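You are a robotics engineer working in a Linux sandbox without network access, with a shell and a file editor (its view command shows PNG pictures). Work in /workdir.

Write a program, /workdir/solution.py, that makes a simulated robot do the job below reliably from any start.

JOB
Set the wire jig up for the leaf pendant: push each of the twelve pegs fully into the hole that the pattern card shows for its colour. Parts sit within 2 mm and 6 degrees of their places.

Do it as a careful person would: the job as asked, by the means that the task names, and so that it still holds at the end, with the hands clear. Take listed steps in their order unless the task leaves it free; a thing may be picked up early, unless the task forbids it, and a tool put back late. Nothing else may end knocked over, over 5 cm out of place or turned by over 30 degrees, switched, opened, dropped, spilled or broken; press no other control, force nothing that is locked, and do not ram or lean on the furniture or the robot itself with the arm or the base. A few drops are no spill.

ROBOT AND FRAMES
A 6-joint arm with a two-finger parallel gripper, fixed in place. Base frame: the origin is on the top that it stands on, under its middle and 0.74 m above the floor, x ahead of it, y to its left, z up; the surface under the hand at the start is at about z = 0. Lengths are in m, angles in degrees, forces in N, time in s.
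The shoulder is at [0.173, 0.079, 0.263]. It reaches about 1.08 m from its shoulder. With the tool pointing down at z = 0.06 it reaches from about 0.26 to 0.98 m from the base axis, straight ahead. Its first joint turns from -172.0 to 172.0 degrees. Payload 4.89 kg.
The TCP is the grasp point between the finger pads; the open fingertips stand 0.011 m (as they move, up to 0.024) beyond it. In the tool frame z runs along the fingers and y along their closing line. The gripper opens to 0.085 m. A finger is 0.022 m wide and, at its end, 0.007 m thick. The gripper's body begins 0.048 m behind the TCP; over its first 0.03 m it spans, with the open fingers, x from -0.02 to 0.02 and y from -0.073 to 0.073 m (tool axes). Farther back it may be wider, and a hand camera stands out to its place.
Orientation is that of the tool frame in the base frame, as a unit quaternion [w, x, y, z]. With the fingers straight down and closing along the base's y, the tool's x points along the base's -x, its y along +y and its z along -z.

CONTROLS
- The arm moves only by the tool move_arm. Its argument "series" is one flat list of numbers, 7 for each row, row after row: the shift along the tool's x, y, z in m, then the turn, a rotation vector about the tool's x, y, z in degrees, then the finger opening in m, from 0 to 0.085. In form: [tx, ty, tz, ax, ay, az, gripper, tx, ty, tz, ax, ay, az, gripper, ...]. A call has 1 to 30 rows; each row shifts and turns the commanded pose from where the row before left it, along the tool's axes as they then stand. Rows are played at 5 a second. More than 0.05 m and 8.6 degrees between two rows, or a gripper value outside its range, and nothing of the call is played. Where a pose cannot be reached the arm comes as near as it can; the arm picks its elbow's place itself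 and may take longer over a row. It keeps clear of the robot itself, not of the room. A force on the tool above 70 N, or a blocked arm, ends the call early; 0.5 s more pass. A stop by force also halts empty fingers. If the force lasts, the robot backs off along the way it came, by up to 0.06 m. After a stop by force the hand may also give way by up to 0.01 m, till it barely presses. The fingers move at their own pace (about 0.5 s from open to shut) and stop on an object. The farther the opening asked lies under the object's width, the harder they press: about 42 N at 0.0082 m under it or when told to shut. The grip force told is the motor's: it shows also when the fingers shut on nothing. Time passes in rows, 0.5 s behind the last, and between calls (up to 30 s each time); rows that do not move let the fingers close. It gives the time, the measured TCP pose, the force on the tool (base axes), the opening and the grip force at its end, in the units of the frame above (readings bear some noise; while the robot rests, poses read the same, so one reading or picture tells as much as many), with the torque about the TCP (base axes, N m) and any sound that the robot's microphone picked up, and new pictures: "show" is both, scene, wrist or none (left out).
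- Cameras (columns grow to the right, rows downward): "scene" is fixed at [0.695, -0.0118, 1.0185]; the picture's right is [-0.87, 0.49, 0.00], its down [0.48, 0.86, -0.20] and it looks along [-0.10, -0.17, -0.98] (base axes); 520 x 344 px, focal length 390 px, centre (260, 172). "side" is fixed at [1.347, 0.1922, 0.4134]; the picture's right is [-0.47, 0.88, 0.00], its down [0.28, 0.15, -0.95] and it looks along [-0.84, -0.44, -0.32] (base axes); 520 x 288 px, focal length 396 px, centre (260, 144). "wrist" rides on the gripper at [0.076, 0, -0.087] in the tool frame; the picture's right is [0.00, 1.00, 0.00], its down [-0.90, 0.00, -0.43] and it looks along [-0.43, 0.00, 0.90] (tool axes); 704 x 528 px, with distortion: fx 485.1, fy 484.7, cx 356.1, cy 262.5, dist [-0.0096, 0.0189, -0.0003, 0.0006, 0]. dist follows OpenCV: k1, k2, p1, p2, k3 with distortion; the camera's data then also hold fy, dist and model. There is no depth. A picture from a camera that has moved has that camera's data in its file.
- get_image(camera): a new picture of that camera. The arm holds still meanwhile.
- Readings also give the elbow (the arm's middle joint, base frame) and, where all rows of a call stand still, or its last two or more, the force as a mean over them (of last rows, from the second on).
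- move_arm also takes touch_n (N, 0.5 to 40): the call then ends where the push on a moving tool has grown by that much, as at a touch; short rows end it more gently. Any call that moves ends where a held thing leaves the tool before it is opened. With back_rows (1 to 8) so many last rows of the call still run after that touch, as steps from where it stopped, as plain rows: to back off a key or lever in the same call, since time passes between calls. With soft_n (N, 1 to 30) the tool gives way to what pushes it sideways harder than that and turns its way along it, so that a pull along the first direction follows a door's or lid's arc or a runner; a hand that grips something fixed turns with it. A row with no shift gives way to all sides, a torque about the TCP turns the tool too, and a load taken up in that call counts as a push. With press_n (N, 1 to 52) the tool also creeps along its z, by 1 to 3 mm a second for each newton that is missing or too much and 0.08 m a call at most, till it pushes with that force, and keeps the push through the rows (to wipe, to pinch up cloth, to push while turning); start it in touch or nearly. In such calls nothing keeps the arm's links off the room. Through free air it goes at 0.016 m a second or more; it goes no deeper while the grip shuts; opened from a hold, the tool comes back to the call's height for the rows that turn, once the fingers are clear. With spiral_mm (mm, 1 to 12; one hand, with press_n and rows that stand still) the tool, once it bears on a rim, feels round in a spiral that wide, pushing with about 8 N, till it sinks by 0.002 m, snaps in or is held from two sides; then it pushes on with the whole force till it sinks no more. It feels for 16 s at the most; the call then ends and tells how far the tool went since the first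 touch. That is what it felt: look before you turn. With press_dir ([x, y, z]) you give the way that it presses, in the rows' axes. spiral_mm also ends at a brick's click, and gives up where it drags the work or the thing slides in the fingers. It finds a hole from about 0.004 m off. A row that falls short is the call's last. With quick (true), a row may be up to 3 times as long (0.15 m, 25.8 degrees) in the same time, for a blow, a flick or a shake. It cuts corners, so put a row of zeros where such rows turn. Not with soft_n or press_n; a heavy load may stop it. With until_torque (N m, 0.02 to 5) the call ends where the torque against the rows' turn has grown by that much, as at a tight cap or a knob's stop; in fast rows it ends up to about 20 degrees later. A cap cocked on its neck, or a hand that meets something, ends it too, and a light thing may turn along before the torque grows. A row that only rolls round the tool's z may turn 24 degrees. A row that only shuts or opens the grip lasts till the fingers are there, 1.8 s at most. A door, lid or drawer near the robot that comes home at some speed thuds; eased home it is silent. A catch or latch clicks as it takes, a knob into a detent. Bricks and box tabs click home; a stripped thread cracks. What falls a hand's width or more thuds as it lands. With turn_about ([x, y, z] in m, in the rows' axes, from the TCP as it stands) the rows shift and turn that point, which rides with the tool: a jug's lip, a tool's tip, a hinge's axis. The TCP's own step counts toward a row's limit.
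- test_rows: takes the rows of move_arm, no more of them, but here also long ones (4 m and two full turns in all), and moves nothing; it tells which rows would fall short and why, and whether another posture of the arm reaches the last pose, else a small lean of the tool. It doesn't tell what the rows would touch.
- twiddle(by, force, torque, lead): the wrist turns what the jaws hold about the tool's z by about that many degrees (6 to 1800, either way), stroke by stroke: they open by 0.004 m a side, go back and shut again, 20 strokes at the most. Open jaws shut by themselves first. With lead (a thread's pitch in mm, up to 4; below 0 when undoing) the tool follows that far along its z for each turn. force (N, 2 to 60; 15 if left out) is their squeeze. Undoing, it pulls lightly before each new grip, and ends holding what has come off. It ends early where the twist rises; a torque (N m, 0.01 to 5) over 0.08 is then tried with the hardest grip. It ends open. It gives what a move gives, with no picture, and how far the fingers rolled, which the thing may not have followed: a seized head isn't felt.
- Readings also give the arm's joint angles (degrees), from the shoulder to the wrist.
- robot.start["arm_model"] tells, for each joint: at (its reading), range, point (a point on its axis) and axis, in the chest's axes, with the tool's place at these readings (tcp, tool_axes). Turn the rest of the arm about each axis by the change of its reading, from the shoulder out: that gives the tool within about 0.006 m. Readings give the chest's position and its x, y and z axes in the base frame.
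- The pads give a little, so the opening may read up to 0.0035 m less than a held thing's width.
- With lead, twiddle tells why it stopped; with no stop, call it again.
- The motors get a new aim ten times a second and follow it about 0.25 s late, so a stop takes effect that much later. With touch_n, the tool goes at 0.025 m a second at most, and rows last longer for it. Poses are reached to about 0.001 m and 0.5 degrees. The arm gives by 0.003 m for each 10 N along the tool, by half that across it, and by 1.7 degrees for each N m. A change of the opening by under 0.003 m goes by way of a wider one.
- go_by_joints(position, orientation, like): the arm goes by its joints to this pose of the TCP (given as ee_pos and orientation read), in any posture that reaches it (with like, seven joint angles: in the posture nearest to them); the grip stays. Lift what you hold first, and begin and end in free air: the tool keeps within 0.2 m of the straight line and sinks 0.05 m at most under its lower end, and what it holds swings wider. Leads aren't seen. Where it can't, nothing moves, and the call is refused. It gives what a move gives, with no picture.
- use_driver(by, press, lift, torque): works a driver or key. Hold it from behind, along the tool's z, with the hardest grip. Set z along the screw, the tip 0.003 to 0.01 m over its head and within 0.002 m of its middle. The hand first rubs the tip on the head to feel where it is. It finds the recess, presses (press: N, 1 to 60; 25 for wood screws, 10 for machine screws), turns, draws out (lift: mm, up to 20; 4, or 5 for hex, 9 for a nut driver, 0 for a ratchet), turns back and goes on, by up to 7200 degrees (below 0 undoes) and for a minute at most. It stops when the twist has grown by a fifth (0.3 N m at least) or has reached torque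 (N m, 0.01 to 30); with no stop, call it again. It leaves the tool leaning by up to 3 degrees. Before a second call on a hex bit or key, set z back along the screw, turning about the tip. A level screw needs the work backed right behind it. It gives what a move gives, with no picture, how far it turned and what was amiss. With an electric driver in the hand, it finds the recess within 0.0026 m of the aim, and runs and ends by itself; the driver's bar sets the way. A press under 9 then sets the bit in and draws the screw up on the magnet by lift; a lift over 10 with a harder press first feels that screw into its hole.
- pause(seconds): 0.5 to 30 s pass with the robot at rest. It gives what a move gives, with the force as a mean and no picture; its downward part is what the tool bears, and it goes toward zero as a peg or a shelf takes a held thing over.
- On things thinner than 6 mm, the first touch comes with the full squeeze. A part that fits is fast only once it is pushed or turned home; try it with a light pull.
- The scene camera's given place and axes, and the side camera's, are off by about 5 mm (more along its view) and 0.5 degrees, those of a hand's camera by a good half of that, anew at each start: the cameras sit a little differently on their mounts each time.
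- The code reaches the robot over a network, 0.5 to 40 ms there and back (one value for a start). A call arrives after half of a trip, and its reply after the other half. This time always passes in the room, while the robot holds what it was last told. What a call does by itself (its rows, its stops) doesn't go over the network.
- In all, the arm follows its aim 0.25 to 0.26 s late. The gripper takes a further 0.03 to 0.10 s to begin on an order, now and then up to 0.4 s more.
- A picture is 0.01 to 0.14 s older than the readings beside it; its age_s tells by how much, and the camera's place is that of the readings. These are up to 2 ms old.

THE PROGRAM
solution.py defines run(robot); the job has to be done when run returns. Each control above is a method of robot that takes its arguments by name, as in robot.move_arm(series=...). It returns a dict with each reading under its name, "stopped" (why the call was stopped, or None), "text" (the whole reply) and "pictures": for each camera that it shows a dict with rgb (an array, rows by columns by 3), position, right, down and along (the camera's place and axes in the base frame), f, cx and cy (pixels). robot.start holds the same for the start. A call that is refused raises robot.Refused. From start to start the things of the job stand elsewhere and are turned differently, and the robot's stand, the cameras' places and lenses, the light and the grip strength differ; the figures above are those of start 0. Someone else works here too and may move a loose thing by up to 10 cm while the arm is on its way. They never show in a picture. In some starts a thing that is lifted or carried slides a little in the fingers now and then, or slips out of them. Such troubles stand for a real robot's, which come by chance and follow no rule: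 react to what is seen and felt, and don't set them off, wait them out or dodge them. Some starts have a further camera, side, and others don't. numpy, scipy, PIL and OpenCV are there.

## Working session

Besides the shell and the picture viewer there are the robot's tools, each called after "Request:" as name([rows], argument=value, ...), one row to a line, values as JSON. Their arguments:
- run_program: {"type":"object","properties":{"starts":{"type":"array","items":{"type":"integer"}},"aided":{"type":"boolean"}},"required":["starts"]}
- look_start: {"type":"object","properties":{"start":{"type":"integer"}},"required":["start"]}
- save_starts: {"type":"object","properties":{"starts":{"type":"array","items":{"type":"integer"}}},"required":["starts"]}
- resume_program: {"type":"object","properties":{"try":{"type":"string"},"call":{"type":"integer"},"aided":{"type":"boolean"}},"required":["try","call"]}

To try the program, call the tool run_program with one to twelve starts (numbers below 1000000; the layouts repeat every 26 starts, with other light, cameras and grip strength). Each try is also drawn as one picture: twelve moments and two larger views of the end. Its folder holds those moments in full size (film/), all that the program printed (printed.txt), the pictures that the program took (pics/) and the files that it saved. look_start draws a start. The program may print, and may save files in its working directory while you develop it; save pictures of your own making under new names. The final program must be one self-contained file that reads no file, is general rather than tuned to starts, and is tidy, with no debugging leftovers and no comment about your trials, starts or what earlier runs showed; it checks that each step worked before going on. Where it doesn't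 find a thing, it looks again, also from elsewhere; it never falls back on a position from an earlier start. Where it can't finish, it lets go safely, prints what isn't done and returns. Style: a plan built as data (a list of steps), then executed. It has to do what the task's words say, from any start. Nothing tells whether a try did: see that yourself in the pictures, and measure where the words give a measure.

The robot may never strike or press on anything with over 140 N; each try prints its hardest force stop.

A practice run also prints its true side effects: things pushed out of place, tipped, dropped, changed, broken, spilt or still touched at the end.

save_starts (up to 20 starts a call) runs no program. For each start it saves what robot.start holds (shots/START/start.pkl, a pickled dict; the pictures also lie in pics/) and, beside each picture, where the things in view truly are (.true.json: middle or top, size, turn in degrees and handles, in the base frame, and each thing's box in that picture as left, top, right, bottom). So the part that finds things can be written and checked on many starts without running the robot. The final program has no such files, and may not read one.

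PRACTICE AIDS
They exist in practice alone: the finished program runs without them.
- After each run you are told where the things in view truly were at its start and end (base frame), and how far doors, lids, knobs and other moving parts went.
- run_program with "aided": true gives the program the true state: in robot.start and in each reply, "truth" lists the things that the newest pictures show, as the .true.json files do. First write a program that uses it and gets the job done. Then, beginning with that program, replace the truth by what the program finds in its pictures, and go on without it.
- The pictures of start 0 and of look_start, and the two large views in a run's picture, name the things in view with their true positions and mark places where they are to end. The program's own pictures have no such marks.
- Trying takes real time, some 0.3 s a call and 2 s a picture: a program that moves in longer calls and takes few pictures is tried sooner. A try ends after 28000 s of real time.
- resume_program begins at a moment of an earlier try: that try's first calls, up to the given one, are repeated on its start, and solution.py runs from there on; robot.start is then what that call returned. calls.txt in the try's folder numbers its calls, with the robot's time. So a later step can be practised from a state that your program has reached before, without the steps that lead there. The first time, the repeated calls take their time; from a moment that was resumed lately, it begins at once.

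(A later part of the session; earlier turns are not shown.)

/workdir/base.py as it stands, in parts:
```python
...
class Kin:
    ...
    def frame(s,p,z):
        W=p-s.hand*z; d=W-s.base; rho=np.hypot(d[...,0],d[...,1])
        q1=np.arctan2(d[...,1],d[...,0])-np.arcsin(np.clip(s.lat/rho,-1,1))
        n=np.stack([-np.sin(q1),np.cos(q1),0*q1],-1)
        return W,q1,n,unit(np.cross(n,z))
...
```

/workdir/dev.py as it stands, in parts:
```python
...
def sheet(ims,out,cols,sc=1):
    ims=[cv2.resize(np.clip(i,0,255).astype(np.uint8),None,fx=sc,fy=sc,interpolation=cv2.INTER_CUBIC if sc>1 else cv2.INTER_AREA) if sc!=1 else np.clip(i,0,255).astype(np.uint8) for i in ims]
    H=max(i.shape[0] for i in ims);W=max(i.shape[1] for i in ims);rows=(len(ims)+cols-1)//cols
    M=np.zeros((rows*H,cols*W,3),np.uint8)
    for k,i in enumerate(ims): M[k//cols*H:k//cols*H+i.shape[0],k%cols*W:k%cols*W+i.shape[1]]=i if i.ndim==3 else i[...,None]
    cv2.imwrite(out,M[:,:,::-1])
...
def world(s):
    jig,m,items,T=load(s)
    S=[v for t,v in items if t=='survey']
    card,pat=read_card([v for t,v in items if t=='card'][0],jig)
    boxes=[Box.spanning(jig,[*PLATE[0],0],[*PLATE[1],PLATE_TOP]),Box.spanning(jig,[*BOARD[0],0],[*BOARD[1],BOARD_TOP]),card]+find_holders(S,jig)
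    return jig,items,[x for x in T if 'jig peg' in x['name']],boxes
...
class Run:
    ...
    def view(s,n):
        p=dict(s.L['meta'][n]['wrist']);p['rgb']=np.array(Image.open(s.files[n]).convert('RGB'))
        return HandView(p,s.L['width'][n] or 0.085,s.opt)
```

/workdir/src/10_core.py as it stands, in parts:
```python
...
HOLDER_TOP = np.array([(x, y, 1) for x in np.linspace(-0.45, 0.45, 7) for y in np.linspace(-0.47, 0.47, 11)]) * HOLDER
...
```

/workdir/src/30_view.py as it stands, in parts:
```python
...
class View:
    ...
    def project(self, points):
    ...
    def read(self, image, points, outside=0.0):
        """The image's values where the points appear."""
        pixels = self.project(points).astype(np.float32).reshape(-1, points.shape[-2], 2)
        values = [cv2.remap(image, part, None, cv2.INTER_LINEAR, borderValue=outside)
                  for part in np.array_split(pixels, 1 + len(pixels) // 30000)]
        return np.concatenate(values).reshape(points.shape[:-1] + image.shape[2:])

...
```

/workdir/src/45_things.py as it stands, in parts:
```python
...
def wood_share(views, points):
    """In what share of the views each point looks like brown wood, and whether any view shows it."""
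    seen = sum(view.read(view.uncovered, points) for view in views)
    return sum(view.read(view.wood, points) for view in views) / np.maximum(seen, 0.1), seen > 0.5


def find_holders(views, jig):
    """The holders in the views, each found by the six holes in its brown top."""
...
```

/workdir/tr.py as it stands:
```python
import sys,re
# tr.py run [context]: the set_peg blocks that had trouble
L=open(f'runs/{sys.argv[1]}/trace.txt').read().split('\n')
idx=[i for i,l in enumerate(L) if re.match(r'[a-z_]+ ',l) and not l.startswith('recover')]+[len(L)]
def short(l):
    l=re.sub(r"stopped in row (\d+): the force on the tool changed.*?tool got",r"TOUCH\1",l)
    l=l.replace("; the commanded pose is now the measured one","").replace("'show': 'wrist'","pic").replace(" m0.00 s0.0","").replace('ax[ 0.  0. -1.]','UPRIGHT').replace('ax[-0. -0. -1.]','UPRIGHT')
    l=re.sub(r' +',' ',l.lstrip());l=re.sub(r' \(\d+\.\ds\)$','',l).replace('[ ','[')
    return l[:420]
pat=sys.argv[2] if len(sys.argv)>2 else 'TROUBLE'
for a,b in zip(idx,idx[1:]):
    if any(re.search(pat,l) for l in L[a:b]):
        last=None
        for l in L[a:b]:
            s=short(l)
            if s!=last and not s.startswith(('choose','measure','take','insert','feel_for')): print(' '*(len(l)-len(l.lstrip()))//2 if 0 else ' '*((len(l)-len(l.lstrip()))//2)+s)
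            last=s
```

Request:
run_program(starts=[7,8,9,10,11,12,13,14,15,16], aided=true)

```text
start 7: the program ran to its end; ended at 447 s after 211 calls; force stops 0; side effects: none; picture: runs/012_start7/film.png
truly, at the start (base frame, m): green jig peg middle [0.521, -0.661, 0.016], turned 69.0 degrees; blue jig peg middle [0.057, -0.522, 0.016], turned -34.0 degrees; blue jig peg middle [0.348, -0.8, 0.016], turned -65.0 degrees; red jig peg middle [0.473, -0.65, 0.016], turned 138.0 degrees; red jig peg middle [0.197, -0.549, 0.008], turned -124.0 degrees; red jig peg middle [0.151, -0.346, 0.016], turned 99.0 degrees; red jig peg middle [0.463, -0.568, 0.016], turned 159.0 degrees; yellow jig peg middle [0.429, -0.591, 0.016], turned -13.0 degrees; yellow jig peg middle [0.37, -0.515, 0.016], turned 12.0 degrees; yellow jig peg middle [0.41, -0.566, 0.016], turned -112.0 degrees; yellow jig peg middle [0.135, -0.436, 0.016], turned -89.0 degrees; yellow jig peg middle [0.172, -0.387, 0.016], turned 11.0 degrees; peg holder middle [0.184, -0.474, 0.011], turned 135.0 degrees; red wire reel middle [0.092, -0.276, 0.015], turned 175.0 degrees
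truly, at the end (base frame, m): green jig peg middle [0.289, -0.637, 0.032], turned 56.0 degrees; blue jig peg middle [0.244, -0.615, 0.032], turned 3.0 degrees; blue jig peg middle [0.312, -0.682, 0.032], turned -34.0 degrees; red jig peg middle [0.346, -0.648, 0.032], turned 131.0 degrees; red jig peg middle [0.312, -0.569, 0.032], turned -73.0 degrees; red jig peg middle [0.357, -0.615, 0.032], turned 159.0 degrees; red jig peg middle [0.278, -0.581, 0.032], turned 144.0 degrees; yellow jig peg middle [0.233, -0.581, 0.032], turned -87.0 degrees; yellow jig peg middle [0.323, -0.603, 0.032], turned 6.0 degrees; yellow jig peg middle [0.346, -0.694, 0.032], turned 143.0 degrees; yellow jig peg middle [0.255, -0.671, 0.032], turned -44.0 degrees; yellow jig peg middle [0.346, -0.58, 0.032], turned 19.0 degrees; peg holder middle [0.184, -0.474, 0.011], turned 135.0 degrees; peg holder middle [0.46, -0.749, 0.011], turned 135.0 degrees; pattern card middle [0.18, -0.86, 0.133], turned 136.0 degrees
set peg H2 red: the fingers met something beside the red peg
All 12 pegs are home.

start 8: the program ran to its end; ended at 532 s after 233 calls; force stops 0; side effects: none; picture: runs/012_start8/film.png
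truly, at the start (base frame, m): green jig peg middle [0.538, -0.81, 0.016], turned -29.0 degrees; blue jig peg middle [0.139, -0.609, 0.016], turned 80.0 degrees; blue jig peg middle [0.366, -0.679, 0.011], turned 53.0 degrees; red jig peg middle [0.379, -0.639, 0.016], turned 115.0 degrees; red jig peg middle [0.177, -0.568, 0.016], turned 19.0 degrees; red jig peg middle [0.176, -0.472, 0.016], turned -159.0 degrees; red jig peg middle [0.286, -0.859, 0.016], turned 40.0 degrees; yellow jig peg middle [0.317, -0.581, 0.016], turned -80.0 degrees; yellow jig peg middle [0.401, -0.675, 0.016], turned -15.0 degrees; yellow jig peg middle [0.327, -0.648, 0.006], turned 51.0 degrees
truly, at the end (base frame, m): green jig peg middle [0.218, -0.708, 0.032], turned -50.0 degrees; blue jig peg middle [0.241, -0.753, 0.032], turned 43.0 degrees; blue jig peg middle [0.173, -0.685, 0.032], turned -129.0 degrees; red jig peg middle [0.208, -0.651, 0.032], turned 100.0 degrees; red jig peg middle [0.241, -0.64, 0.032], turned 124.0 degrees; red jig peg middle [0.275, -0.719, 0.032], turned -152.0 degrees; red jig peg middle [0.287, -0.685, 0.032], turned 40.0 degrees; yellow jig peg middle [0.252, -0.674, 0.032], turned -35.0 degrees; yellow jig peg middle [0.275, -0.651, 0.032], turned 75.0 degrees; yellow jig peg middle [0.275, -0.764, 0.032], turned 124.0 degrees; yellow jig peg middle [0.185, -0.742, 0.032], turned 7.0 degrees; yellow jig peg middle [0.162, -0.651, 0.032], turned -86.0 degrees; peg holder middle [0.113, -0.544, 0.011], turned 135.0 degrees; peg holder middle [0.389, -0.82, 0.011], turned 135.0 degrees; pattern card middle [0.094, -0.872, 0.133], turned 139.0 degrees
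set peg J7 blue: the fingers did not shut on the blue peg
All 12 pegs are home.

start 9: the program ran to its end; ended at 470 s after 222 calls; force stops 0; side effects: none; picture: runs/012_start9/film.png
truly, at the start (base frame, m): green jig peg middle [0.258, -0.452, 0.016], turned 170.0 degrees; blue jig peg middle [-0.019, -0.483, 0.016], turned -21.0 degrees; blue jig peg middle [0.42, -0.783, 0.016], turned -96.0 degrees; red jig peg middle [0.477, -0.655, 0.016], turned -1.0 degrees; red jig peg middle [-0.009, -0.54, 0.016], turned -15.0 degrees; red jig peg middle [0.303, -0.49, 0.016], turned 121.0 degrees; red jig peg middle [0.031, -0.545, 0.008], turned 63.0 degrees; yellow jig peg middle [0.429, -0.625, 0.016], turned 124.0 degrees; yellow jig peg middle [0.39, -0.612, 0.016], turned 2.0 degrees; yellow jig peg middle [0.355, -0.571, 0.016], turned -142.0 degrees; yellow jig peg middle [0.136, -0.688, 0.006], turned -45.0 degrees; yellow jig peg middle [0.192, -0.746, 0.016], turned -4.0 degrees
truly, at the end (base frame, m): green jig peg middle [0.183, -0.602, 0.032], turned 162.0 degrees; blue jig peg middle [0.206, -0.647, 0.032], turned -103.0 degrees; blue jig peg middle [0.138, -0.579, 0.032], turned -58.0 degrees; red jig peg middle [0.251, -0.579, 0.032], turned -1.0 degrees; red jig peg middle [0.171, -0.545, 0.032], turned 8.0 degrees; red jig peg middle [0.24, -0.613, 0.032], turned 114.0 degrees; red jig peg middle [0.206, -0.534, 0.032], turned 124.0 degrees; yellow jig peg middle [0.149, -0.635, 0.032], turned 102.0 degrees; yellow jig peg middle [0.239, -0.545, 0.032], turned 32.0 degrees; yellow jig peg middle [0.217, -0.567, 0.032], turned -162.0 degrees; yellow jig peg middle [0.127, -0.545, 0.032], turned 67.0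 degrees; yellow jig peg middle [0.24, -0.658, 0.032], turned -57.0 degrees; peg holder middle [0.354, -0.714, 0.011], turned 135.0 degrees; peg holder middle [0.068, -0.442, 0.011], turned 135.0 degrees; pattern card middle [0.038, -0.775, 0.133], turned 136.0 degrees
All 12 pegs are home.

start 10: the program ran to its end; ended at 459 s after 219 calls; force stops 0; side effects: none; picture: runs/012_start10/film.png
truly, at the start (base frame, m): green jig peg middle [0.775, -0.33, 0.015], turned -117.0 degrees; blue jig peg middle [0.405, -0.083, 0.016], turned -11.0 degrees; blue jig peg middle [0.904, -0.209, 0.016], turned 162.0 degrees; red jig peg middle [0.588, -0.063, 0.016], turned 80.0 degrees; red jig peg middle [0.299, -0.294, 0.016], turned 116.0 degrees; red jig peg middle [0.435, -0.303, 0.016], turned -21.0 degrees; red jig peg middle [0.742, -0.085, 0.016], turned 174.0 degrees; yellow jig peg middle [0.544, -0.119, 0.006], turned -1.0 degrees; yellow jig peg middle [0.642, -0.332, 0.016], turned -6.0 degrees; yellow jig peg middle [0.317, -0.216, 0.016], turned -169.0 degrees; yellow jig peg middle [0.572, -0.337, 0.016], turned -14.0 degrees; yellow jig peg middle [0.619, -0.114, 0.016], turned -124.0 degrees; peg holder middle [0.415, -0.205, 0.011], turned -180.0 degrees; blue wire reel middle [0.21, -0.22, 0.015], turned 180.0 degrees; red wire reel middle [0.21, -0.13, 0.015], turned -140.0 degrees; green wire reel middle [0.21, -0.31, 0.015], turned -160.0 degrees
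truly, at the end (base frame, m): green jig peg middle [0.605, -0.246, 0.032], turned -166.0 degrees; blue jig peg middle [0.557, -0.262, 0.032], turned 12.0 degrees; blue jig peg middle [0.653, -0.262, 0.032], turned 146.0 degrees; red jig peg middle [0.637, -0.182, 0.032], turned 124.0 degrees; red jig peg middle [0.653, -0.214, 0.032], turned 154.0 degrees; red jig peg middle [0.573, -0.182, 0.032], turned 9.0 degrees; red jig peg middle [0.557, -0.214, 0.032], turned 152.0 degrees; yellow jig peg middle [0.525, -0.246, 0.032], turned -50.0 degrees; yellow jig peg middle [0.685, -0.246, 0.032], turned 69.0 degrees; yellow jig peg middle [0.605, -0.198, 0.032], turned -101.0 degrees; yellow jig peg middle [0.605, -0.294, 0.032], turned -7.0 degrees; yellow jig peg middle [0.605, -0.166, 0.032], turned -94.0 degrees; peg holder middle [0.415, -0.205, 0.011], turned -180.0 degrees; peg holder middle [0.805, -0.205, 0.011], turned -180.0 degrees; pattern card middle [0.635, -0.474, 0.133], turned -178.0 degrees
All 12 pegs are home.

start 11: the program ran to its end; ended at 522 s after 244 calls; force stops 0; side effects: none; picture: runs/012_start11/film.png
truly, at the start (base frame, m): green jig peg middle [0.463, -0.865, 0.016], turned 2.0 degrees; blue jig peg middle [0.41, -0.547, 0.016], turned 79.0 degrees; blue jig peg middle [0.507, -0.703, 0.016], turned -54.0 degrees; red jig peg middle [0.339, -0.478, 0.016], turned 75.0 degrees; red jig peg middle [0.074, -0.456, 0.008], turned -65.0 degrees; red jig peg middle [0.278, -0.411, 0.016], turned 41.0 degrees; red jig peg middle [0.247, -0.711, 0.016], turned -148.0 degrees; yellow jig peg middle [0.558, -0.644, 0.016], turned 170.0 degrees; yellow jig peg middle [0.103, -0.556, 0.016], turned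 -73.0 degrees; yellow jig peg middle [0.139, -0.578, 0.016], turned 137.0 degrees
truly, at the end (base frame, m): green jig peg middle [0.289, -0.637, 0.032], turned -6.0 degrees; blue jig peg middle [0.244, -0.614, 0.032], turned 79.0 degrees; blue jig peg middle [0.312, -0.682, 0.032], turned -17.0 degrees; red jig peg middle [0.346, -0.649, 0.032], turned 67.0 degrees; red jig peg middle [0.357, -0.614, 0.032], turned 0.0 degrees; red jig peg middle [0.312, -0.569, 0.032], turned -27.0 degrees; red jig peg middle [0.278, -0.58, 0.032], turned -140.0 degrees; yellow jig peg middle [0.323, -0.603, 0.032], turned -159.0 degrees; yellow jig peg middle [0.346, -0.694, 0.032], turned 72.0 degrees; yellow jig peg middle [0.233, -0.58, 0.032], turned 100.0 degrees; yellow jig peg middle [0.346, -0.581, 0.032], turned 17.0 degrees; yellow jig peg middle [0.255, -0.671, 0.032], turned 122.0 degrees; peg holder middle [0.426, -0.746, 0.011], turned 131.0 degrees; peg holder middle [0.189, -0.427, 0.011], turned 118.0 degrees; pattern card middle [0.095, -0.774, 0.133], turned 135.0 degrees
set peg C4 red: the fingers met something beside the red peg
set peg H2 red: the fingers met something beside the red peg
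set peg H2 red: the fingers met something beside the red peg
All 12 pegs are home.

start 12: the program ran to its end; ended at 478 s after 218 calls; force stops 0; side effects: none; picture: runs/012_start12/film.png
truly, at the start (base frame, m): green jig peg middle [0.803, -0.091, 0.016], turned 99.0 degrees; blue jig peg middle [0.503, -0.239, 0.016], turned -34.0 degrees; blue jig peg middle [1.057, -0.283, 0.016], turned -121.0 degrees; red jig peg middle [0.9, -0.111, 0.016], turned 74.0 degrees; red jig peg middle [0.46, -0.302, 0.016], turned 124.0 degrees; red jig peg middle [0.483, -0.219, 0.016], turned 136.0 degrees; red jig peg middle [0.812, -0.326, 0.016], turned 62.0 degrees; yellow jig peg middle [0.968, -0.091, 0.016], turned -139.0 degrees; yellow jig peg middle [0.676, -0.055, 0.016], turned 90.0 degrees; yellow jig peg middle [0.718, -0.333, 0.016], turned 104.0 degrees; yellow jig peg middle [0.68, -0.114, 0.006], turned 0.0 degrees; yellow jig peg middle [0.447, -0.167, 0.016], turned 67.0 degrees; peg holder middle [0.587, -0.112, 0.011], turned 170.0 degrees; blue wire reel middle [0.36, -0.22, 0.015], turned 180.0 degrees; red wire reel middle [0.36, -0.13, 0.015], turned -140.0 degrees; green wire reel middle [0.36, -0.31, 0.015], turned -160.0 degrees
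truly, at the end (base frame, m): green jig peg middle [0.755, -0.246, 0.032], turned 83.0 degrees; blue jig peg middle [0.707, -0.262, 0.032], turned 2.0 degrees; blue jig peg middle [0.803, -0.262, 0.032], turned -129.0 degrees; red jig peg middle [0.803, -0.214, 0.032], turned 67.0 degrees; red jig peg middle [0.723, -0.182, 0.032], turned 142.0 degrees; red jig peg middle [0.707, -0.214, 0.032], turned 144.0 degrees; red jig peg middle [0.787, -0.182, 0.032], turned -132.0 degrees; yellow jig peg middle [0.755, -0.198, 0.032], turned -154.0 degrees; yellow jig peg middle [0.835, -0.246, 0.032], turned -1.0 degrees; yellow jig peg middle [0.755, -0.294, 0.032], turned 111.0 degrees; yellow jig peg middle [0.675, -0.246, 0.032], turned -169.0 degrees; yellow jig peg middle [0.755, -0.166, 0.032], turned 97.0 degrees; peg holder middle [0.587, -0.112, 0.011], turned 170.0 degrees; peg holder middle [0.955, -0.205, 0.011], turned -180.0 degrees; pattern card middle [0.769, -0.466, 0.133], turned -177.0 degrees
All 12 pegs are home.

start 13: the program ran to its end; ended at 403 s after 204 calls; force stops 0; side effects: none; picture: runs/012_start13/film.png
truly, at the start (base frame, m): green jig peg middle [0.521, -0.664, 0.016], turned -163.0 degrees; blue jig peg middle [0.183, -0.669, 0.016], turned -48.0 degrees; blue jig peg middle [0.558, -0.695, 0.016], turned 118.0 degrees; red jig peg middle [0.6, -0.773, 0.016], turned 45.0 degrees; red jig peg middle [0.094, -0.521, 0.016], turned 132.0 degrees; red jig peg middle [0.451, -0.543, 0.016], turned -38.0 degrees; red jig peg middle [0.258, -0.724, 0.016], turned 139.0 degrees; yellow jig peg middle [0.603, -0.71, 0.016], turned 176.0 degrees; yellow jig peg middle [0.491, -0.932, 0.016], turned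 -107.0 degrees; yellow jig peg middle [0.405, -0.579, 0.016], turned -96.0 degrees; yellow jig peg middle [0.288, -0.766, 0.006], turned 136.0 degrees; yellow jig peg middle [0.339, -0.447, 0.016], turned 82.0 degrees; peg holder middle [0.219, -0.509, 0.011], turned 135.0 degrees; red wire reel middle [0.127, -0.311, 0.015], turned 175.0 degrees; peg holder middle [0.495, -0.785, 0.011], turned 135.0 degrees
truly, at the end (base frame, m): green jig peg middle [0.325, -0.673, 0.032], turned -178.0 degrees; blue jig peg middle [0.28, -0.65, 0.032], turned -93.0 degrees; blue jig peg middle [0.348, -0.718, 0.032], turned 103.0 degrees; red jig peg middle [0.381, -0.684, 0.032], turned 31.0 degrees; red jig peg middle [0.314, -0.616, 0.032], turned 153.0 degrees; red jig peg middle [0.393, -0.65, 0.032], turned -99.0 degrees; red jig peg middle [0.347, -0.605, 0.032], turned 154.0 degrees; yellow jig peg middle [0.359, -0.638, 0.032], turned 161.0 degrees; yellow jig peg middle [0.382, -0.729, 0.032], turned -70.0 degrees; yellow jig peg middle [0.381, -0.616, 0.032], turned -95.0 degrees; yellow jig peg middle [0.268, -0.616, 0.032], turned -11.0 degrees; yellow jig peg middle [0.291, -0.707, 0.032], turned 75.0 degrees; peg holder middle [0.219, -0.509, 0.011], turned 135.0 degrees; peg holder middle [0.495, -0.785, 0.011], turned 135.0 degrees; pattern card middle [0.158, -0.831, 0.133], turned 133.0 degrees
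All 12 pegs are home.

start 14: the program ran to its end; ended at 444 s after 207 calls; force stops 0; side effects: none; picture: runs/012_start14/film.png
truly, at the start (base frame, m): green jig peg middle [0.941, -0.164, 0.016], turned 46.0 degrees; blue jig peg middle [0.315, -0.266, 0.016], turned 100.0 degrees; blue jig peg middle [0.875, -0.336, 0.016], turned -1.0 degrees; red jig peg middle [0.893, -0.086, 0.016], turned -142.0 degrees; red jig peg middle [0.425, -0.115, 0.016], turned 147.0 degrees; red jig peg middle [0.778, -0.334, 0.016], turned -72.0 degrees; red jig peg middle [0.748, -0.075, 0.016], turned -64.0 degrees; yellow jig peg middle [0.586, -0.063, 0.016], turned -36.0 degrees; yellow jig peg middle [0.678, -0.098, 0.016], turned 114.0 degrees; yellow jig peg middle [0.465, -0.113, 0.016], turned -22.0 degrees; yellow jig peg middle [0.461, -0.066, 0.016], turned 96.0 degrees; yellow jig peg middle [0.649, -0.112, 0.016], turned -64.0 degrees; red wire reel middle [0.26, -0.13, 0.015], turned -140.0 degrees; felt washer middle [0.165, -0.13, 0.004], turned 0.0 degrees
truly, at the end (base frame, m): green jig peg middle [0.655, -0.246, 0.032], turned 31.0 degrees; blue jig peg middle [0.607, -0.262, 0.032], turned 99.0 degrees; blue jig peg middle [0.703, -0.262, 0.032], turned 44.0 degrees; red jig peg middle [0.687, -0.182, 0.032], turned -149.0 degrees; red jig peg middle [0.703, -0.214, 0.032], turned 155.0 degrees; red jig peg middle [0.623, -0.182, 0.032], turned -87.0 degrees; red jig peg middle [0.607, -0.214, 0.032], turned -79.0 degrees; yellow jig peg middle [0.575, -0.246, 0.032], turned -59.0 degrees; yellow jig peg middle [0.655, -0.294, 0.032], turned 85.0 degrees; yellow jig peg middle [0.655, -0.166, 0.032], turned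 1.0 degrees; yellow jig peg middle [0.655, -0.198, 0.032], turned 51.0 degrees; yellow jig peg middle [0.735, -0.246, 0.032], turned -4.0 degrees; peg holder middle [0.855, -0.205, 0.011], turned -180.0 degrees; peg holder middle [0.417, -0.264, 0.011], turned -179.0 degrees; pattern card middle [0.703, -0.467, 0.133], turned -179.0 degrees
All 12 pegs are home.

start 15: the program ran to its end; ended at 633 s after 301 calls; force stops 0; side effects: none; picture: runs/012_start15/film.png
truly, at the start (base frame, m): green jig peg middle [0.158, 0.81, 0.016], turned -137.0 degrees; blue jig peg middle [0.055, 0.555, 0.016], turned -145.0 degrees; blue jig peg middle [0.325, 0.877, 0.016], turned -162.0 degrees; red jig peg middle [0.293, 0.793, 0.016], turned 35.0 degrees; red jig peg middle [0.228, 0.361, 0.016], turned 115.0 degrees; red jig peg middle [0.13, 0.39, 0.016], turned 20.0 degrees; red jig peg middle [0.225, 0.952, 0.016], turned 1.0 degrees; yellow jig peg middle [0.055, 0.844, 0.016], turned -58.0 degrees; yellow jig peg middle [0.347, 0.686, 0.016], turned -168.0 degrees; yellow jig peg middle [0.122, 0.356, 0.016], turned -43.0 degrees; yellow jig peg middle [0.361, 0.532, 0.006], turned -73.0 degrees; yellow jig peg middle [0.287, 0.421, 0.016], turned 13.0 degrees; red wire reel middle [0.13, 0.26, 0.015], turned -50.0 degrees; peg holder middle [0.266, 0.468, 0.011], turned -72.0 degrees; blue wire reel middle [0.22, 0.26, 0.015], turned -90.0 degrees
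truly, at the end (base frame, m): green jig peg middle [0.246, 0.655, 0.032], turned -142.0 degrees; blue jig peg middle [0.262, 0.703, 0.032], turned -100.0 degrees; blue jig peg middle [0.262, 0.607, 0.032], turned -155.0 degrees; red jig peg middle [0.182, 0.687, 0.032], turned 110.0 degrees; red jig peg middle [0.214, 0.703, 0.032], turned 137.0 degrees; red jig peg middle [0.182, 0.623, 0.032], turned 62.0 degrees; red jig peg middle [0.214, 0.607, 0.032], turned -6.0 degrees; yellow jig peg middle [0.198, 0.655, 0.032], turned -118.0 degrees; yellow jig peg middle [0.294, 0.655, 0.032], turned -168.0 degrees; yellow jig peg middle [0.246, 0.735, 0.032], turned -65.0 degrees; yellow jig peg middle [0.246, 0.575, 0.032], turned 39.0 degrees; yellow jig peg middle [0.166, 0.655, 0.032], turned -92.0 degrees; peg holder middle [0.181, 0.869, 0.011], turned -92.0 degrees; peg holder middle [0.266, 0.468, 0.011], turned -72.0 degrees; pattern card middle [0.477, 0.666, 0.133], turned -89.0 degrees
set peg C4 red: the red peg has moved
set peg H2 red: the red peg cannot be turned pin-down
All 12 pegs are home.

start 16: the program ran to its end; ended at 385 s after 189 calls; force stops 0; side effects: none; picture: runs/012_start16/film.png
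truly, at the start (base frame, m): green jig peg middle [0.789, -0.063, 0.016], turned 65.0 degrees; blue jig peg middle [0.614, -0.072, 0.016], turned 156.0 degrees; blue jig peg middle [0.833, -0.251, 0.016], turned 107.0 degrees; red jig peg middle [0.592, -0.344, 0.016], turned 150.0 degrees; red jig peg middle [0.63, -0.334, 0.016], turned 155.0 degrees; red jig peg middle [0.389, -0.336, 0.016], turned 20.0 degrees; red jig peg middle [0.822, -0.179, 0.016], turned 140.0 degrees; yellow jig peg middle [0.532, -0.088, 0.016], turned -90.0 degrees; yellow jig peg middle [0.441, -0.073, 0.016], turned -93.0 degrees; yellow jig peg middle [0.682, -0.073, 0.016], turned 155.0 degrees; yellow jig peg middle [0.309, -0.094, 0.016], turned 24.0 degrees; yellow jig peg middle [0.301, -0.142, 0.016], turned -81.0 degrees; peg holder middle [0.365, -0.205, 0.011], turned -180.0 degrees; pattern card middle [0.553, -0.471, 0.133], turned -179.0 degrees; blue wire reel middle [0.16, -0.22, 0.015], turned 180.0 degrees; peg holder middle [0.755, -0.205, 0.011], turned -180.0 degrees
truly, at the end (base frame, m): green jig peg middle [0.555, -0.246, 0.032], turned 42.0 degrees; blue jig peg middle [0.507, -0.262, 0.032], turned 141.0 degrees; blue jig peg middle [0.603, -0.262, 0.032], turned 100.0 degrees; red jig peg middle [0.587, -0.182, 0.032], turned 165.0 degrees; red jig peg middle [0.523, -0.182, 0.032], turned -175.0 degrees; red jig peg middle [0.507, -0.214, 0.032], turned 43.0 degrees; red jig peg middle [0.603, -0.214, 0.032], turned 125.0 degrees; yellow jig peg middle [0.475, -0.246, 0.032], turned -118.0 degrees; yellow jig peg middle [0.555, -0.166, 0.032], turned -18.0 degrees; yellow jig peg middle [0.555, -0.198, 0.032], turned 139.0 degrees; yellow jig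 peg middle [0.555, -0.294, 0.032], turned 54.0 degrees; yellow jig peg middle [0.635, -0.246, 0.032], turned -66.0 degrees; peg holder middle [0.365, -0.205, 0.011], turned -180.0 degrees; peg holder middle [0.755, -0.205, 0.011], turned -180.0 degrees; pattern card middle [0.553, -0.471, 0.133], turned -179.0 degrees
All 12 pegs are home.
```

```bash
cd /workdir; for s in 7 8 11; do echo "=== $s"; python3 tr.py 012_start$s | cut -c1-300; done
```

```text
=== 7
set_peg 0 H2 red
 = <red [193.6 -545.4 8. ] ax[0.83 -0.56 -0. ] m0.47 s3.6>
  #89 t186 rows8 {pic} [161. -501.5 129.2] w85.6 F [-0.7, -0.1, 0.0] 
  #90 t188 rows6 {pic} [282.5 -571.7 102.1] w85.6 F [0.0, 0.7, 0.7] 
  note_pegs = [<red [193.4 -545.3 8. ] ax[0.83 -0.56 -0. ] m0.20 s2.0>]
 = <red [193.4 -545.3 8. ] ax[0.83 -0.56 -0. ] m0.20 s2.0>
 grasp = <grasp lean 0 open 29 direct False at [193.4 -545.3 28.5] <red [0. 0. 20.5] ax[-1. 0. 0.]>>
  #91 t192 rows14 {pic} [193.9 -545. 89.6] w28.8 F [-0.4, -1.1, -0.6] 
  refit = <red [193.8 -545.4 8. ] ax[0.83 -0.56 -0. ] m0.40 s1.0>
  #92 t196 rows18 {pic, 'touch_n': 5} [192.2 -546.3 45.6] w28.8 F [-0.5, -0.7, 0.8] TOUCH14 
  TROUBLE the fingers met something beside the red peg
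recover 
 #93 t197 rows5 [192.2 -546. 110.6] w28.8 F [-0.5, 0.0, 0.1] 
=== 8
set_peg 0 J7 blue
 = <blue [361.4 -676.2 11. ] ax[0.79 -0.62 -0. ] m0.37 s2.0>
  #115 t251 rows8 {pic} [429.5 -645.1 118.5] w84.9 F [0.0, -0.8, -0.1] 
  #116 t253 rows6 {pic} [303.1 -724.2 123.4] w84.9 F [0.7, -0.8, 0.3] 
  note_pegs = [<blue [361.8 -676.1 11. ] ax[0.8 -0.6 -0. ] m0.23 s2.0> <yellow [400.6 -675.7 21. ] UPRIGHT m0.04 s2.0> <yellow [321.9 -644.8 6. ] ax[0.77 -0.64 -0. ] m0.11 s2.0>]
 = <blue [361.8 -676.1 11. ] ax[0.8 -0.6 -0. ] m0.23 s2.0>
 grasp = <grasp lean 14 open 39 direct False at [370.4 -670.9 31.4] <blue [12.5 0. 19. ] ax[-0.94 -0. 0.34]>>
  #117 t265 rows11 {pic} [370.1 -669.6 91.9] w39.4 F [-0.2, 0.1, 0.0] 
  refit = <blue [361.8 -675.8 11. ] ax[0.8 -0.6 -0. ] m0.28 s1.0>
  #118 t269 rows18 {pic, 'touch_n': 5} [370.8 -671.3 33.3] w39.4 F [-0.1, 0.7, 0.1] TOUCH18 
  refit = <blue [361.9 -676. 11. ] ax[0.8 -0.6 -0. ] m0.43 s0.8>
  #119 t270 rows3 {pic, 'touch_n': 5} [370.9 -671.2 34.2] w39.4 F [-0.1, -0.1, -0.4] 
  refit = <blue [361.9 -675.9 11. ] ax[0.8 -0.6 -0. ] m0.45 s0.9>
  #120 t272 rows2 [375.4 -668.9 36. ] w0.1 F [11.8, 7.6, 4.6] 
  #121 t273 rows2 [375.7 -668.8 36.4] w39.0 F [-0.8, 0.4, -0.3] 
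  TROUBLE the fingers did not shut on the blue peg
recover 
 #122 t275 rows5 [370.8 -671.1 108. ] w39.0 F [-0.7, -0.1, -0.6] 
=== 11
set_peg 0 C4 red
 = <red [277.6 -411. 21. ] UPRIGHT m0.15 s2.0>
  #44 t98 rows6 {pic} [268.8 -481.4 129.7] w85.3 F [0.0, -0.3, -0.1] 
  #45 t100 rows6 {pic} [266.2 -339.4 131.8] w85.3 F [0.3, 0.0, -0.2] 
  note_pegs = [<red [277.6 -411. 21. ] UPRIGHT m0.09 s2.0>]
 = <red [277.6 -411. 21. ] UPRIGHT m0.09 s2.0>
 grasp = <grasp lean 0 open 29 direct True at [277.6 -411. 38.5] <red [0. 0. 17.5] ax[0. 0. 1.]>>
  #46 t102 rows5 {pic} [277.3 -411.5 98.9] w29.5 F [0.5, 0.2, 0.5] 
  refit = <red [277.7 -410.7 21. ] UPRIGHT m0.08 s1.0>
  #47 t106 rows18 {pic, 'touch_n': 5} [277.1 -411.9 45.4] w29.5 F [0.4, 0.0, 2.3] TOUCH16 
  TROUBLE the fingers met something beside the red peg
recover 
 #48 t108 rows5 [277.8 -412. 109.6] w29.5 F [0.8, -0.4, -0.8] 
set_peg 0 H2 red
 = <red [277.6 -411.3 21. ] UPRIGHT m0.09 s1.5>
  #107 t226 rows10 {pic} [250. -345.2 131.9] w85.0 F [-0.3, -0.6, 0.1] 
  #108 t228 rows6 {pic} [321.5 -469.6 131.5] w85.0 F [0.4, 0.3, 0.0] 
  note_pegs = [<red [277.9 -411.1 21. ] UPRIGHT m0.21 s2.0>]
 = <red [277.9 -411.1 21. ] UPRIGHT m0.21 s2.0>
 grasp = <grasp lean 0 open 29 direct True at [277.9 -411.1 38.5] <red [0. 0. 17.5] ax[0. 0. 1.]>>
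  #109 t230 rows8 {pic} [277.1 -411.7 99.5] w28.7 F [0.8, 0.1, -0.4] 
  refit = <red [277.8 -411.4 21. ] UPRIGHT m0.20 s1.0>
  #110 t234 rows18 {pic, 'touch_n': 5} [277.5 -411.6 45.7] w28.7 F [-0.8, 0.5, 0.4] TOUCH16 
  TROUBLE the fingers met something beside the red peg
recover 
 #111 t235 rows5 [277.3 -411.9 110.7] w28.7 F [-0.2, 0.1, -0.4] 
set_peg 1 H2 red
  survey 0
   #112 t239 rows17 {pic} [236.4 -348.9 281.1] w84.6 F [-0.9, 0.7, 0.4] 
   #113 t241 rows6 {pic} [152.6 -462.5 271.8] w84.6 F [-0.1, -0.7, -0.1] 
   #114 t243 rows8 {pic} [277.9 -644. 282.1] w84.6 F [-0.8, 0.3, -0.6] 
   #115 t246 rows8 {pic} [391.5 -817.3 278.4] w84.6 F [0.4, 0.8, 0.5] 
   #116 t248 rows8 {pic} [576.6 -689.9 281. ] w84.6 F [-0.4, -0.4, -0.5] 
   #117 t250 rows9 {pic} [406.4 -520.6 281.4] w84.6 F [0.7, -0.1, 0.3] 
   note_pegs = [<blue [409.8 -547.2 21. ] UPRIGHT m0.24 s2.5> <blue [506.1 -703. 21. ] UPRIGHT m0.17 s2.0> <red [277.3 -410.9 21. ] UPRIGHT m0.18 s2.0> <yellow [138.2 -578.1 21. ] UPRIGHT m0.21 s3.4> <yellow [271.2 -770.2 21. ] UPRIGHT m0.22 s3.3> <yellow [102.4 -556.2 21. ] UPRIGHT m0.21 s3.0> <yel
 = <red [277.3 -410.9 21. ] UPRIGHT m0.18 s2.0>
  #118 t255 rows7 {pic} [305.1 -479.4 132.5] w84.6 F [-0.4, -0.1, 0.0] 
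  #119 t257 rows6 {pic} [232.9 -353.9 131.5] w84.6 F [-0.1, 0.3, 0.1] 
  note_pegs = [<red [277.6 -411. 21. ] UPRIGHT m0.04 s2.0>]
 = <red [277.6 -411. 21. ] UPRIGHT m0.04 s2.0>
 grasp = <grasp lean 0 open 29 direct True at [278.8 -408.8 38.5] <red [-2.5 -0. 17.5] ax[0. 0. 1.]>>
  #120 t259 rows6 {pic} [278.7 -410.1 98.6] w29.7 F [-0.9, 0.0, -0.4] 
  refit = <red [277.5 -411.1 21. ] UPRIGHT m0.04 s1.0>
  #121 t263 rows18 {pic, 'touch_n': 5} [280. -409.5 45.5] w29.7 F [-0.1, -0.9, 0.5] TOUCH16 
  TROUBLE the fingers met something beside the red peg
recover 
 #122 t265 rows5 [280. -408.3 109.5] w29.7 F [0.2, -0.5, 0.4] 
```

```bash
cd /workdir; python3 tr.py 012_start15 | grep -v "^ *#[0-9]* t[0-9]* rows[0-9]* \({pic}\)\? *\[.*F \[.*\] *$" | cut -c1-300
```

```text
set_peg 0 C4 red
 = <red [131. 389.4 21. ] UPRIGHT m0.13 s1.8>
  note_pegs = [<red [131.2 389.6 21. ] UPRIGHT m0.06 s2.0> <yellow [123.2 355.6 21. ] UPRIGHT m0.03 s2.0>]
 = <red [131.2 389.6 21. ] UPRIGHT m0.06 s2.0>
 grasp = <grasp lean 0 open 29 direct True at [131.2 389.6 38.5] <red [0. 0. 17.5] ax[0. 0. 1.]>>
  refit = <red [131.2 389.6 21. ] UPRIGHT m1.00 s1.0>
  TROUBLE the red peg has moved
recover 
set_peg 0 H2 red
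 = <red [124.3 451.4 8. ] ax[-0.16 0.99 0. ] m0.25 s2.0>
  note_pegs = [<red [124.2 451.5 8. ] ax[-0.15 0.99 0. ] m0.17 s2.0>]
 = <red [124.2 451.5 8. ] ax[-0.15 0.99 0. ] m0.17 s2.0>
 grasp = <grasp lean 0 open 29 direct False at [124.2 451.5 28.5] <red [0. 0. 20.5] ax[1. 0. 0.]>>
  refit = <red [123.7 451.2 8. ] ax[-0.15 0.99 0. ] m0.13 s1.0>
  #100 t230 rows18 {pic, 'touch_n': 5} [123. 451.1 28.7] w28.8 F [0.4, -0.2, -0.1] 
  refit = <red [123.7 451.5 8. ] ax[-0.15 0.99 0. ] m0.30 s1.0>
 set_down 
  #104 t237 rows6 {'touch_n': 3} [80.5 603.7 44.1] w15.8 F [0.0, -0.6, -0.2] 
  #105 t240 rows15 {'touch_n': 3} [80.7 603.9 28.8] w15.8 F [0.2, -0.5, 1.2] TOUCH13 
 = <red [81. 604.4 8. ] ax[-0.5 0.87 0. ]>
  note_pegs = [<blue [55.8 554.2 21. ] UPRIGHT m0.27 s2.0> <red [83. 605.3 8. ] ax[-0.49 0.87 0. ] m0.33 s2.0>]
 = <red [83. 605.3 8. ] ax[-0.49 0.87 0. ] m0.33 s2.0>
 grasp = <grasp lean 0 open 29 direct False at [83. 605.3 28.5] <red [0. 0. 20.5] ax[1. 0. 0.]>>
  refit = <red [82.9 605.3 8. ] ax[-0.49 0.87 0. ] m0.16 s1.0>
  #111 t252 rows18 {pic, 'touch_n': 5} [83.4 605. 27.1] w28.7 F [-0.6, 0.3, 0.9] 
  refit = <red [82.9 605.3 8. ] ax[-0.49 0.87 0. ] m0.27 s1.0>
  #112 t253 rows3 {pic, 'touch_n': 5} [81.9 605.6 28.9] w28.7 F [0.4, -0.9, 0.2] 
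  refit = <red [82.8 605.4 8. ] ax[-0.49 0.87 0. ] m0.22 s1.0>
 set_down 
  #116 t259 rows6 {'touch_n': 3} [80.3 603.1 43.1] w15.9 F [0.2, 0.7, 0.4] 
  #117 t262 rows16 {'touch_n': 3} [80.5 603.6 28.6] w15.9 F [-0.3, 0.0, 0.3] TOUCH12 
 = <red [81. 604.4 8. ] ax[-0.5 0.87 0. ]>
  note_pegs = [<blue [55.7 554.3 21. ] UPRIGHT m0.26 s2.0> <red [83.4 604.4 8. ] ax[-0.51 0.86 0. ] m0.33 s2.0>]
 = <red [83.4 604.4 8. ] ax[-0.51 0.86 0. ] m0.33 s2.0>
 grasp = <grasp lean 0 open 29 direct False at [83.4 604.4 28.5] <red [0. 0. 20.5] ax[1. 0. 0.]>>
  refit = <red [83.4 604.3 8. ] ax[-0.51 0.86 0. ] m0.15 s1.0>
  #123 t274 rows18 {pic, 'touch_n': 5} [82.8 605.5 29.3] w29.6 F [-0.4, -1.0, -0.9] 
  refit = <red [83.2 604.4 8. ] ax[-0.51 0.86 0. ] m0.31 s1.0>
  #124 t275 rows3 {pic, 'touch_n': 5} [82.6 604.7 29.5] w29.6 F [0.3, -0.5, 0.0] 
  refit = <red [83.3 604.3 8. ] ax[-0.51 0.86 0. ] m0.22 s1.0>
 set_down 
  #128 t281 rows6 {'touch_n': 3} [81.5 604.9 44.9] w15.5 F [-0.5, 0.1, 0.0] 
  #129 t284 rows15 {'touch_n': 3} [81.3 604.7 27.8] w15.5 F [0.3, 0.1, 0.4] TOUCH14 
 = <red [81. 604.4 8. ] ax[-0.5 0.87 0. ]>
  note_pegs = [<blue [55.9 554.3 21. ] UPRIGHT m0.28 s2.0> <red [80.8 603.7 8. ] ax[-0.48 0.88 0. ] m0.33 s2.0>]
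 = <red [80.8 603.7 8. ] ax[-0.48 0.88 0. ] m0.33 s2.0>
 grasp = <grasp lean 0 open 29 direct False at [80.8 603.7 28.5] <red [0. 0. 20.5] ax[1. 0. 0.]>>
  refit = <red [80.6 603.7 8. ] ax[-0.48 0.88 0. ] m0.13 s1.0>
  #135 t296 rows17 {pic, 'touch_n': 5} [80.5 603.1 28.9] w29.4 F [-0.2, 0.1, 0.1] 
  refit = <red [80.4 603.7 8. ] ax[-0.48 0.88 0. ] m0.29 s1.0>
  #136 t297 rows3 {pic, 'touch_n': 5} [79.3 604.7 28.5] w29.4 F [0.4, -0.3, -0.7] 
  refit = <red [80.4 603.7 8. ] ax[-0.48 0.88 0. ] m0.23 s1.0>
  #137 t298 rows3 {pic, 'touch_n': 5} [80.2 604.5 28.3] w29.4 F [0.3, -0.7, 0.2] 
 set_down 
  #141 t304 rows6 {'touch_n': 3} [80.8 604. 43.3] w15.7 F [-0.1, -0.4, 0.4] 
  #142 t307 rows15 {'touch_n': 3} [80.9 604.1 27.6] w15.7 F [-1.3, -1.3, 0.1] TOUCH12 
 = <red [81. 604.4 8. ] ax[-0.5 0.87 0. ]>
 TROUBLE the red peg cannot be turned pin-down
recover 
```

```bash
cd /workdir; python3 - <<'E'
exec(open('dev.py').read())
for name in sorted(glob.glob('runs/01[12]_*')):
    R=Run(name[5:]);S=[R.view(n) for n in range(9,15)]
    H=find_holders(S,R.jig)
    print(name,len(H),'end',len(R.boxes)-3,[((h.frame.origin[:2]*1000).round(0).tolist(),round(h.frame.yaw%180)) for h in H],'table sat',round(float(R.opt.table),2),R.opt.white)
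E
python3 tr.py 012_start15 moved | cut -c1-200
```

```text
runs/011_start1 2 end 2 [([166.0, -399.0], 142), ([392.0, -760.0], 120)] table sat 0.49 [1.028 1.021 0.951]
runs/011_start2 2 end 2 [([414.0, -255.0], 0), ([782.0, -268.0], 2)] table sat 0.49 [0.982 1.015 1.002]
runs/011_start3 2 end 2 [([159.0, -570.0], 124), ([435.0, -883.0], 131)] table sat 0.48 [1.014 1.002 0.984]
runs/011_start4 2 end 1 [([794.0, 411.0], 28), ([544.0, 113.0], 45)] table sat 0.47 [1.011 1.003 0.986]
runs/011_start5 2 end 1 [([459.0, -749.0], 135), ([184.0, -473.0], 135)] table sat 0.48 [0.969 1.015 1.016]
runs/011_start6 2 end 2 [([365.0, -305.0], 0), ([792.0, -298.0], 6)] table sat 0.48 [0.986 1.014 1.   ]
runs/012_start10 2 end 1 [([415.0, -206.0], 180), ([805.0, -206.0], 0)] table sat 0.49 [1.021 0.993 0.985]
runs/012_start11 2 end 2 [([189.0, -426.0], 118), ([426.0, -746.0], 131)] table sat 0.49 [1.053 1.013 0.934]
runs/012_start12 2 end 2 [([954.0, -205.0], 0), ([587.0, -112.0], 170)] table sat 0.48 [1.02  1.006 0.974]
runs/012_start13 2 end 2 [([495.0, -785.0], 135), ([219.0, -509.0], 136)] table sat 0.48 [1.013 1.016 0.971]
runs/012_start14 2 end 2 [([855.0, -205.0], 0), ([417.0, -264.0], 2)] table sat 0.49 [0.995 1.022 0.982]
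runs/012_start15 2 end 1 [([267.0, 467.0], 108), ([182.0, 869.0], 88)] table sat 0.47 [0.933 1.    1.067]
runs/012_start16 2 end 2 [([754.0, -205.0], 180), ([364.0, -205.0], 180)] table sat 0.48 [0.999 1.017 0.984]
runs/012_start7 2 end 1 [([460.0, -749.0], 135), ([185.0, -472.0], 135)] table sat 0.47 [0.96  1.002 1.038]
runs/012_start8 2 end 2 [([388.0, -821.0], 135), ([112.0, -545.0], 135)] table sat 0.49 [1.078 1.013 0.909]
runs/012_start9 2 end 2 [([69.0, -442.0], 135), ([354.0, -714.0], 135)] table sat 0.49 [1.021 1.009 0.97 ]
set_peg 0 C4 red
 = <red [131. 389.4 21. ] UPRIGHT m0.13 s1.8>
  #43 t109 rows8 {pic} [88.9 446.8 131.5] w85.2 F [0.1, 0.3, -0.3] 
  #44 t111 rows6 {pic} [191.7 344.1 132.7] w85.2 F [0.0, -0.5, -0.3] 
  note_pegs = [<red [131.2 389.6 21. ] UPRIGHT m0.06 s2.0> <yellow [123.2 355.6 21. ] UPRIGHT m0.03 s2.0>]
 = <red [131.2 389.6 21. ] UPRIGHT m0.06 s2.0>
 grasp = <grasp lean 0 open 29 direct True at [131.2 389.6 38.5] <red [0. 0. 17.5] ax[0. 0. 1.]>>
  #45 t113 rows5 {pic} [130.2 390.8 98.3] w29.2 F [0.0, -1.0, 1.2] 
  refit = <red [131.2 389.6 21. ] UPRIGHT m1.00 s1.0>
  TROUBLE the red peg has moved
recover 
 #46 t114 rows2 [131. 390.3 109.8] w29.2 F [0.1, 0.2, 0.6] 
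```

```bash
cd /workdir; python3 - <<'E'
exec(open('dev.py').read())
import re
ims=[]
for name in sorted(glob.glob('runs/01[12]_*')):
    R=Run(name[5:]);S=[R.view(n) for n in range(9,15)]
    H=find_holders(S,R.jig)
    L=open(name+'/trace.txt').read().split('\n');out=[]
    for i,l in enumerate(L):
        if l.strip().startswith('measure'):
            ns=[int(re.search(r'#(\d+)',x)[1]) for x in L[i+1:i+5] if re.search(r"#\d+.*'show'",x)][:2]
            V=[R.view(n) for n in ns]
            for h in H:
                share,seen=wood_share(V,h.frame.world(HOLDER_TOP)[None])
                if seen.sum()>20 and share[seen].mean()<0.8:
                    out.append((ns[0],int(seen.sum()),round(float(share[seen].mean()),2)))
                    if share[seen].mean()<0.6 and len(ims)<12:
                        v=max(V,key=lambda v:v.read(v.uncovered,h.frame.world(HOLDER_TOP)[None]).sum())
                        im=np.ascontiguousarray(v.rgb.astype(np.uint8))
                        for q in v.project(h.frame.world(HOLDER_TOP)): cv2.circle(im,(int(q[0]),int(q[1])),3,(0,255,0),-1)
                        ims+=[im,v.wood*255]
    print(name,out)
sheet(ims,'v/a.png',4,0.45)
E
```

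```text
runs/011_start1 [(15, 70, 0.79), (59, 77, 0.65), (103, 76, 0.79)]
runs/011_start2 [(30, 72, 0.77), (57, 64, 0.78), (117, 77, 0.78), (181, 77, 0.78), (195, 77, 0.78)]
runs/011_start3 [(72, 75, 0.7)]
runs/011_start4 [(15, 65, 0.76), (69, 75, 0.75), (84, 77, 0.73), (111, 21, 0.71), (207, 77, 0.4), (221, 77, 0.75)]
runs/011_start5 [(15, 77, 0.76), (30, 31, 0.6), (165, 33, 0.18)]
runs/011_start6 [(88, 69, 0.77), (155, 77, 0.78)]
runs/012_start10 [(43, 77, 0.79), (72, 76, 0.79), (115, 77, 0.17)]
runs/012_start11 [(44, 77, 0.58), (49, 63, 0.53), (90, 66, 0.6), (118, 77, 0.53), (123, 77, 0.8)]
runs/012_start12 [(119, 67, 0.38)]
runs/012_start13 [(43, 77, 0.66), (127, 36, 0.61), (156, 39, 0.67), (185, 33, 0.62)]
runs/012_start14 []
runs/012_start15 [(29, 77, 0.78), (97, 63, 0.73), (225, 61, 0.79), (240, 21, 0.39), (267, 73, 0.5)]
runs/012_start16 [(159, 77, 0.79)]
runs/012_start7 [(89, 77, 0.52), (120, 71, 0.44), (151, 77, 0.79), (164, 77, 0.8)]
runs/012_start8 [(141, 67, 0.77), (187, 77, 0.79)]
runs/012_start9 [(15, 47, 0.66), (98, 37, 0.27), (113, 73, 0.71)]
```

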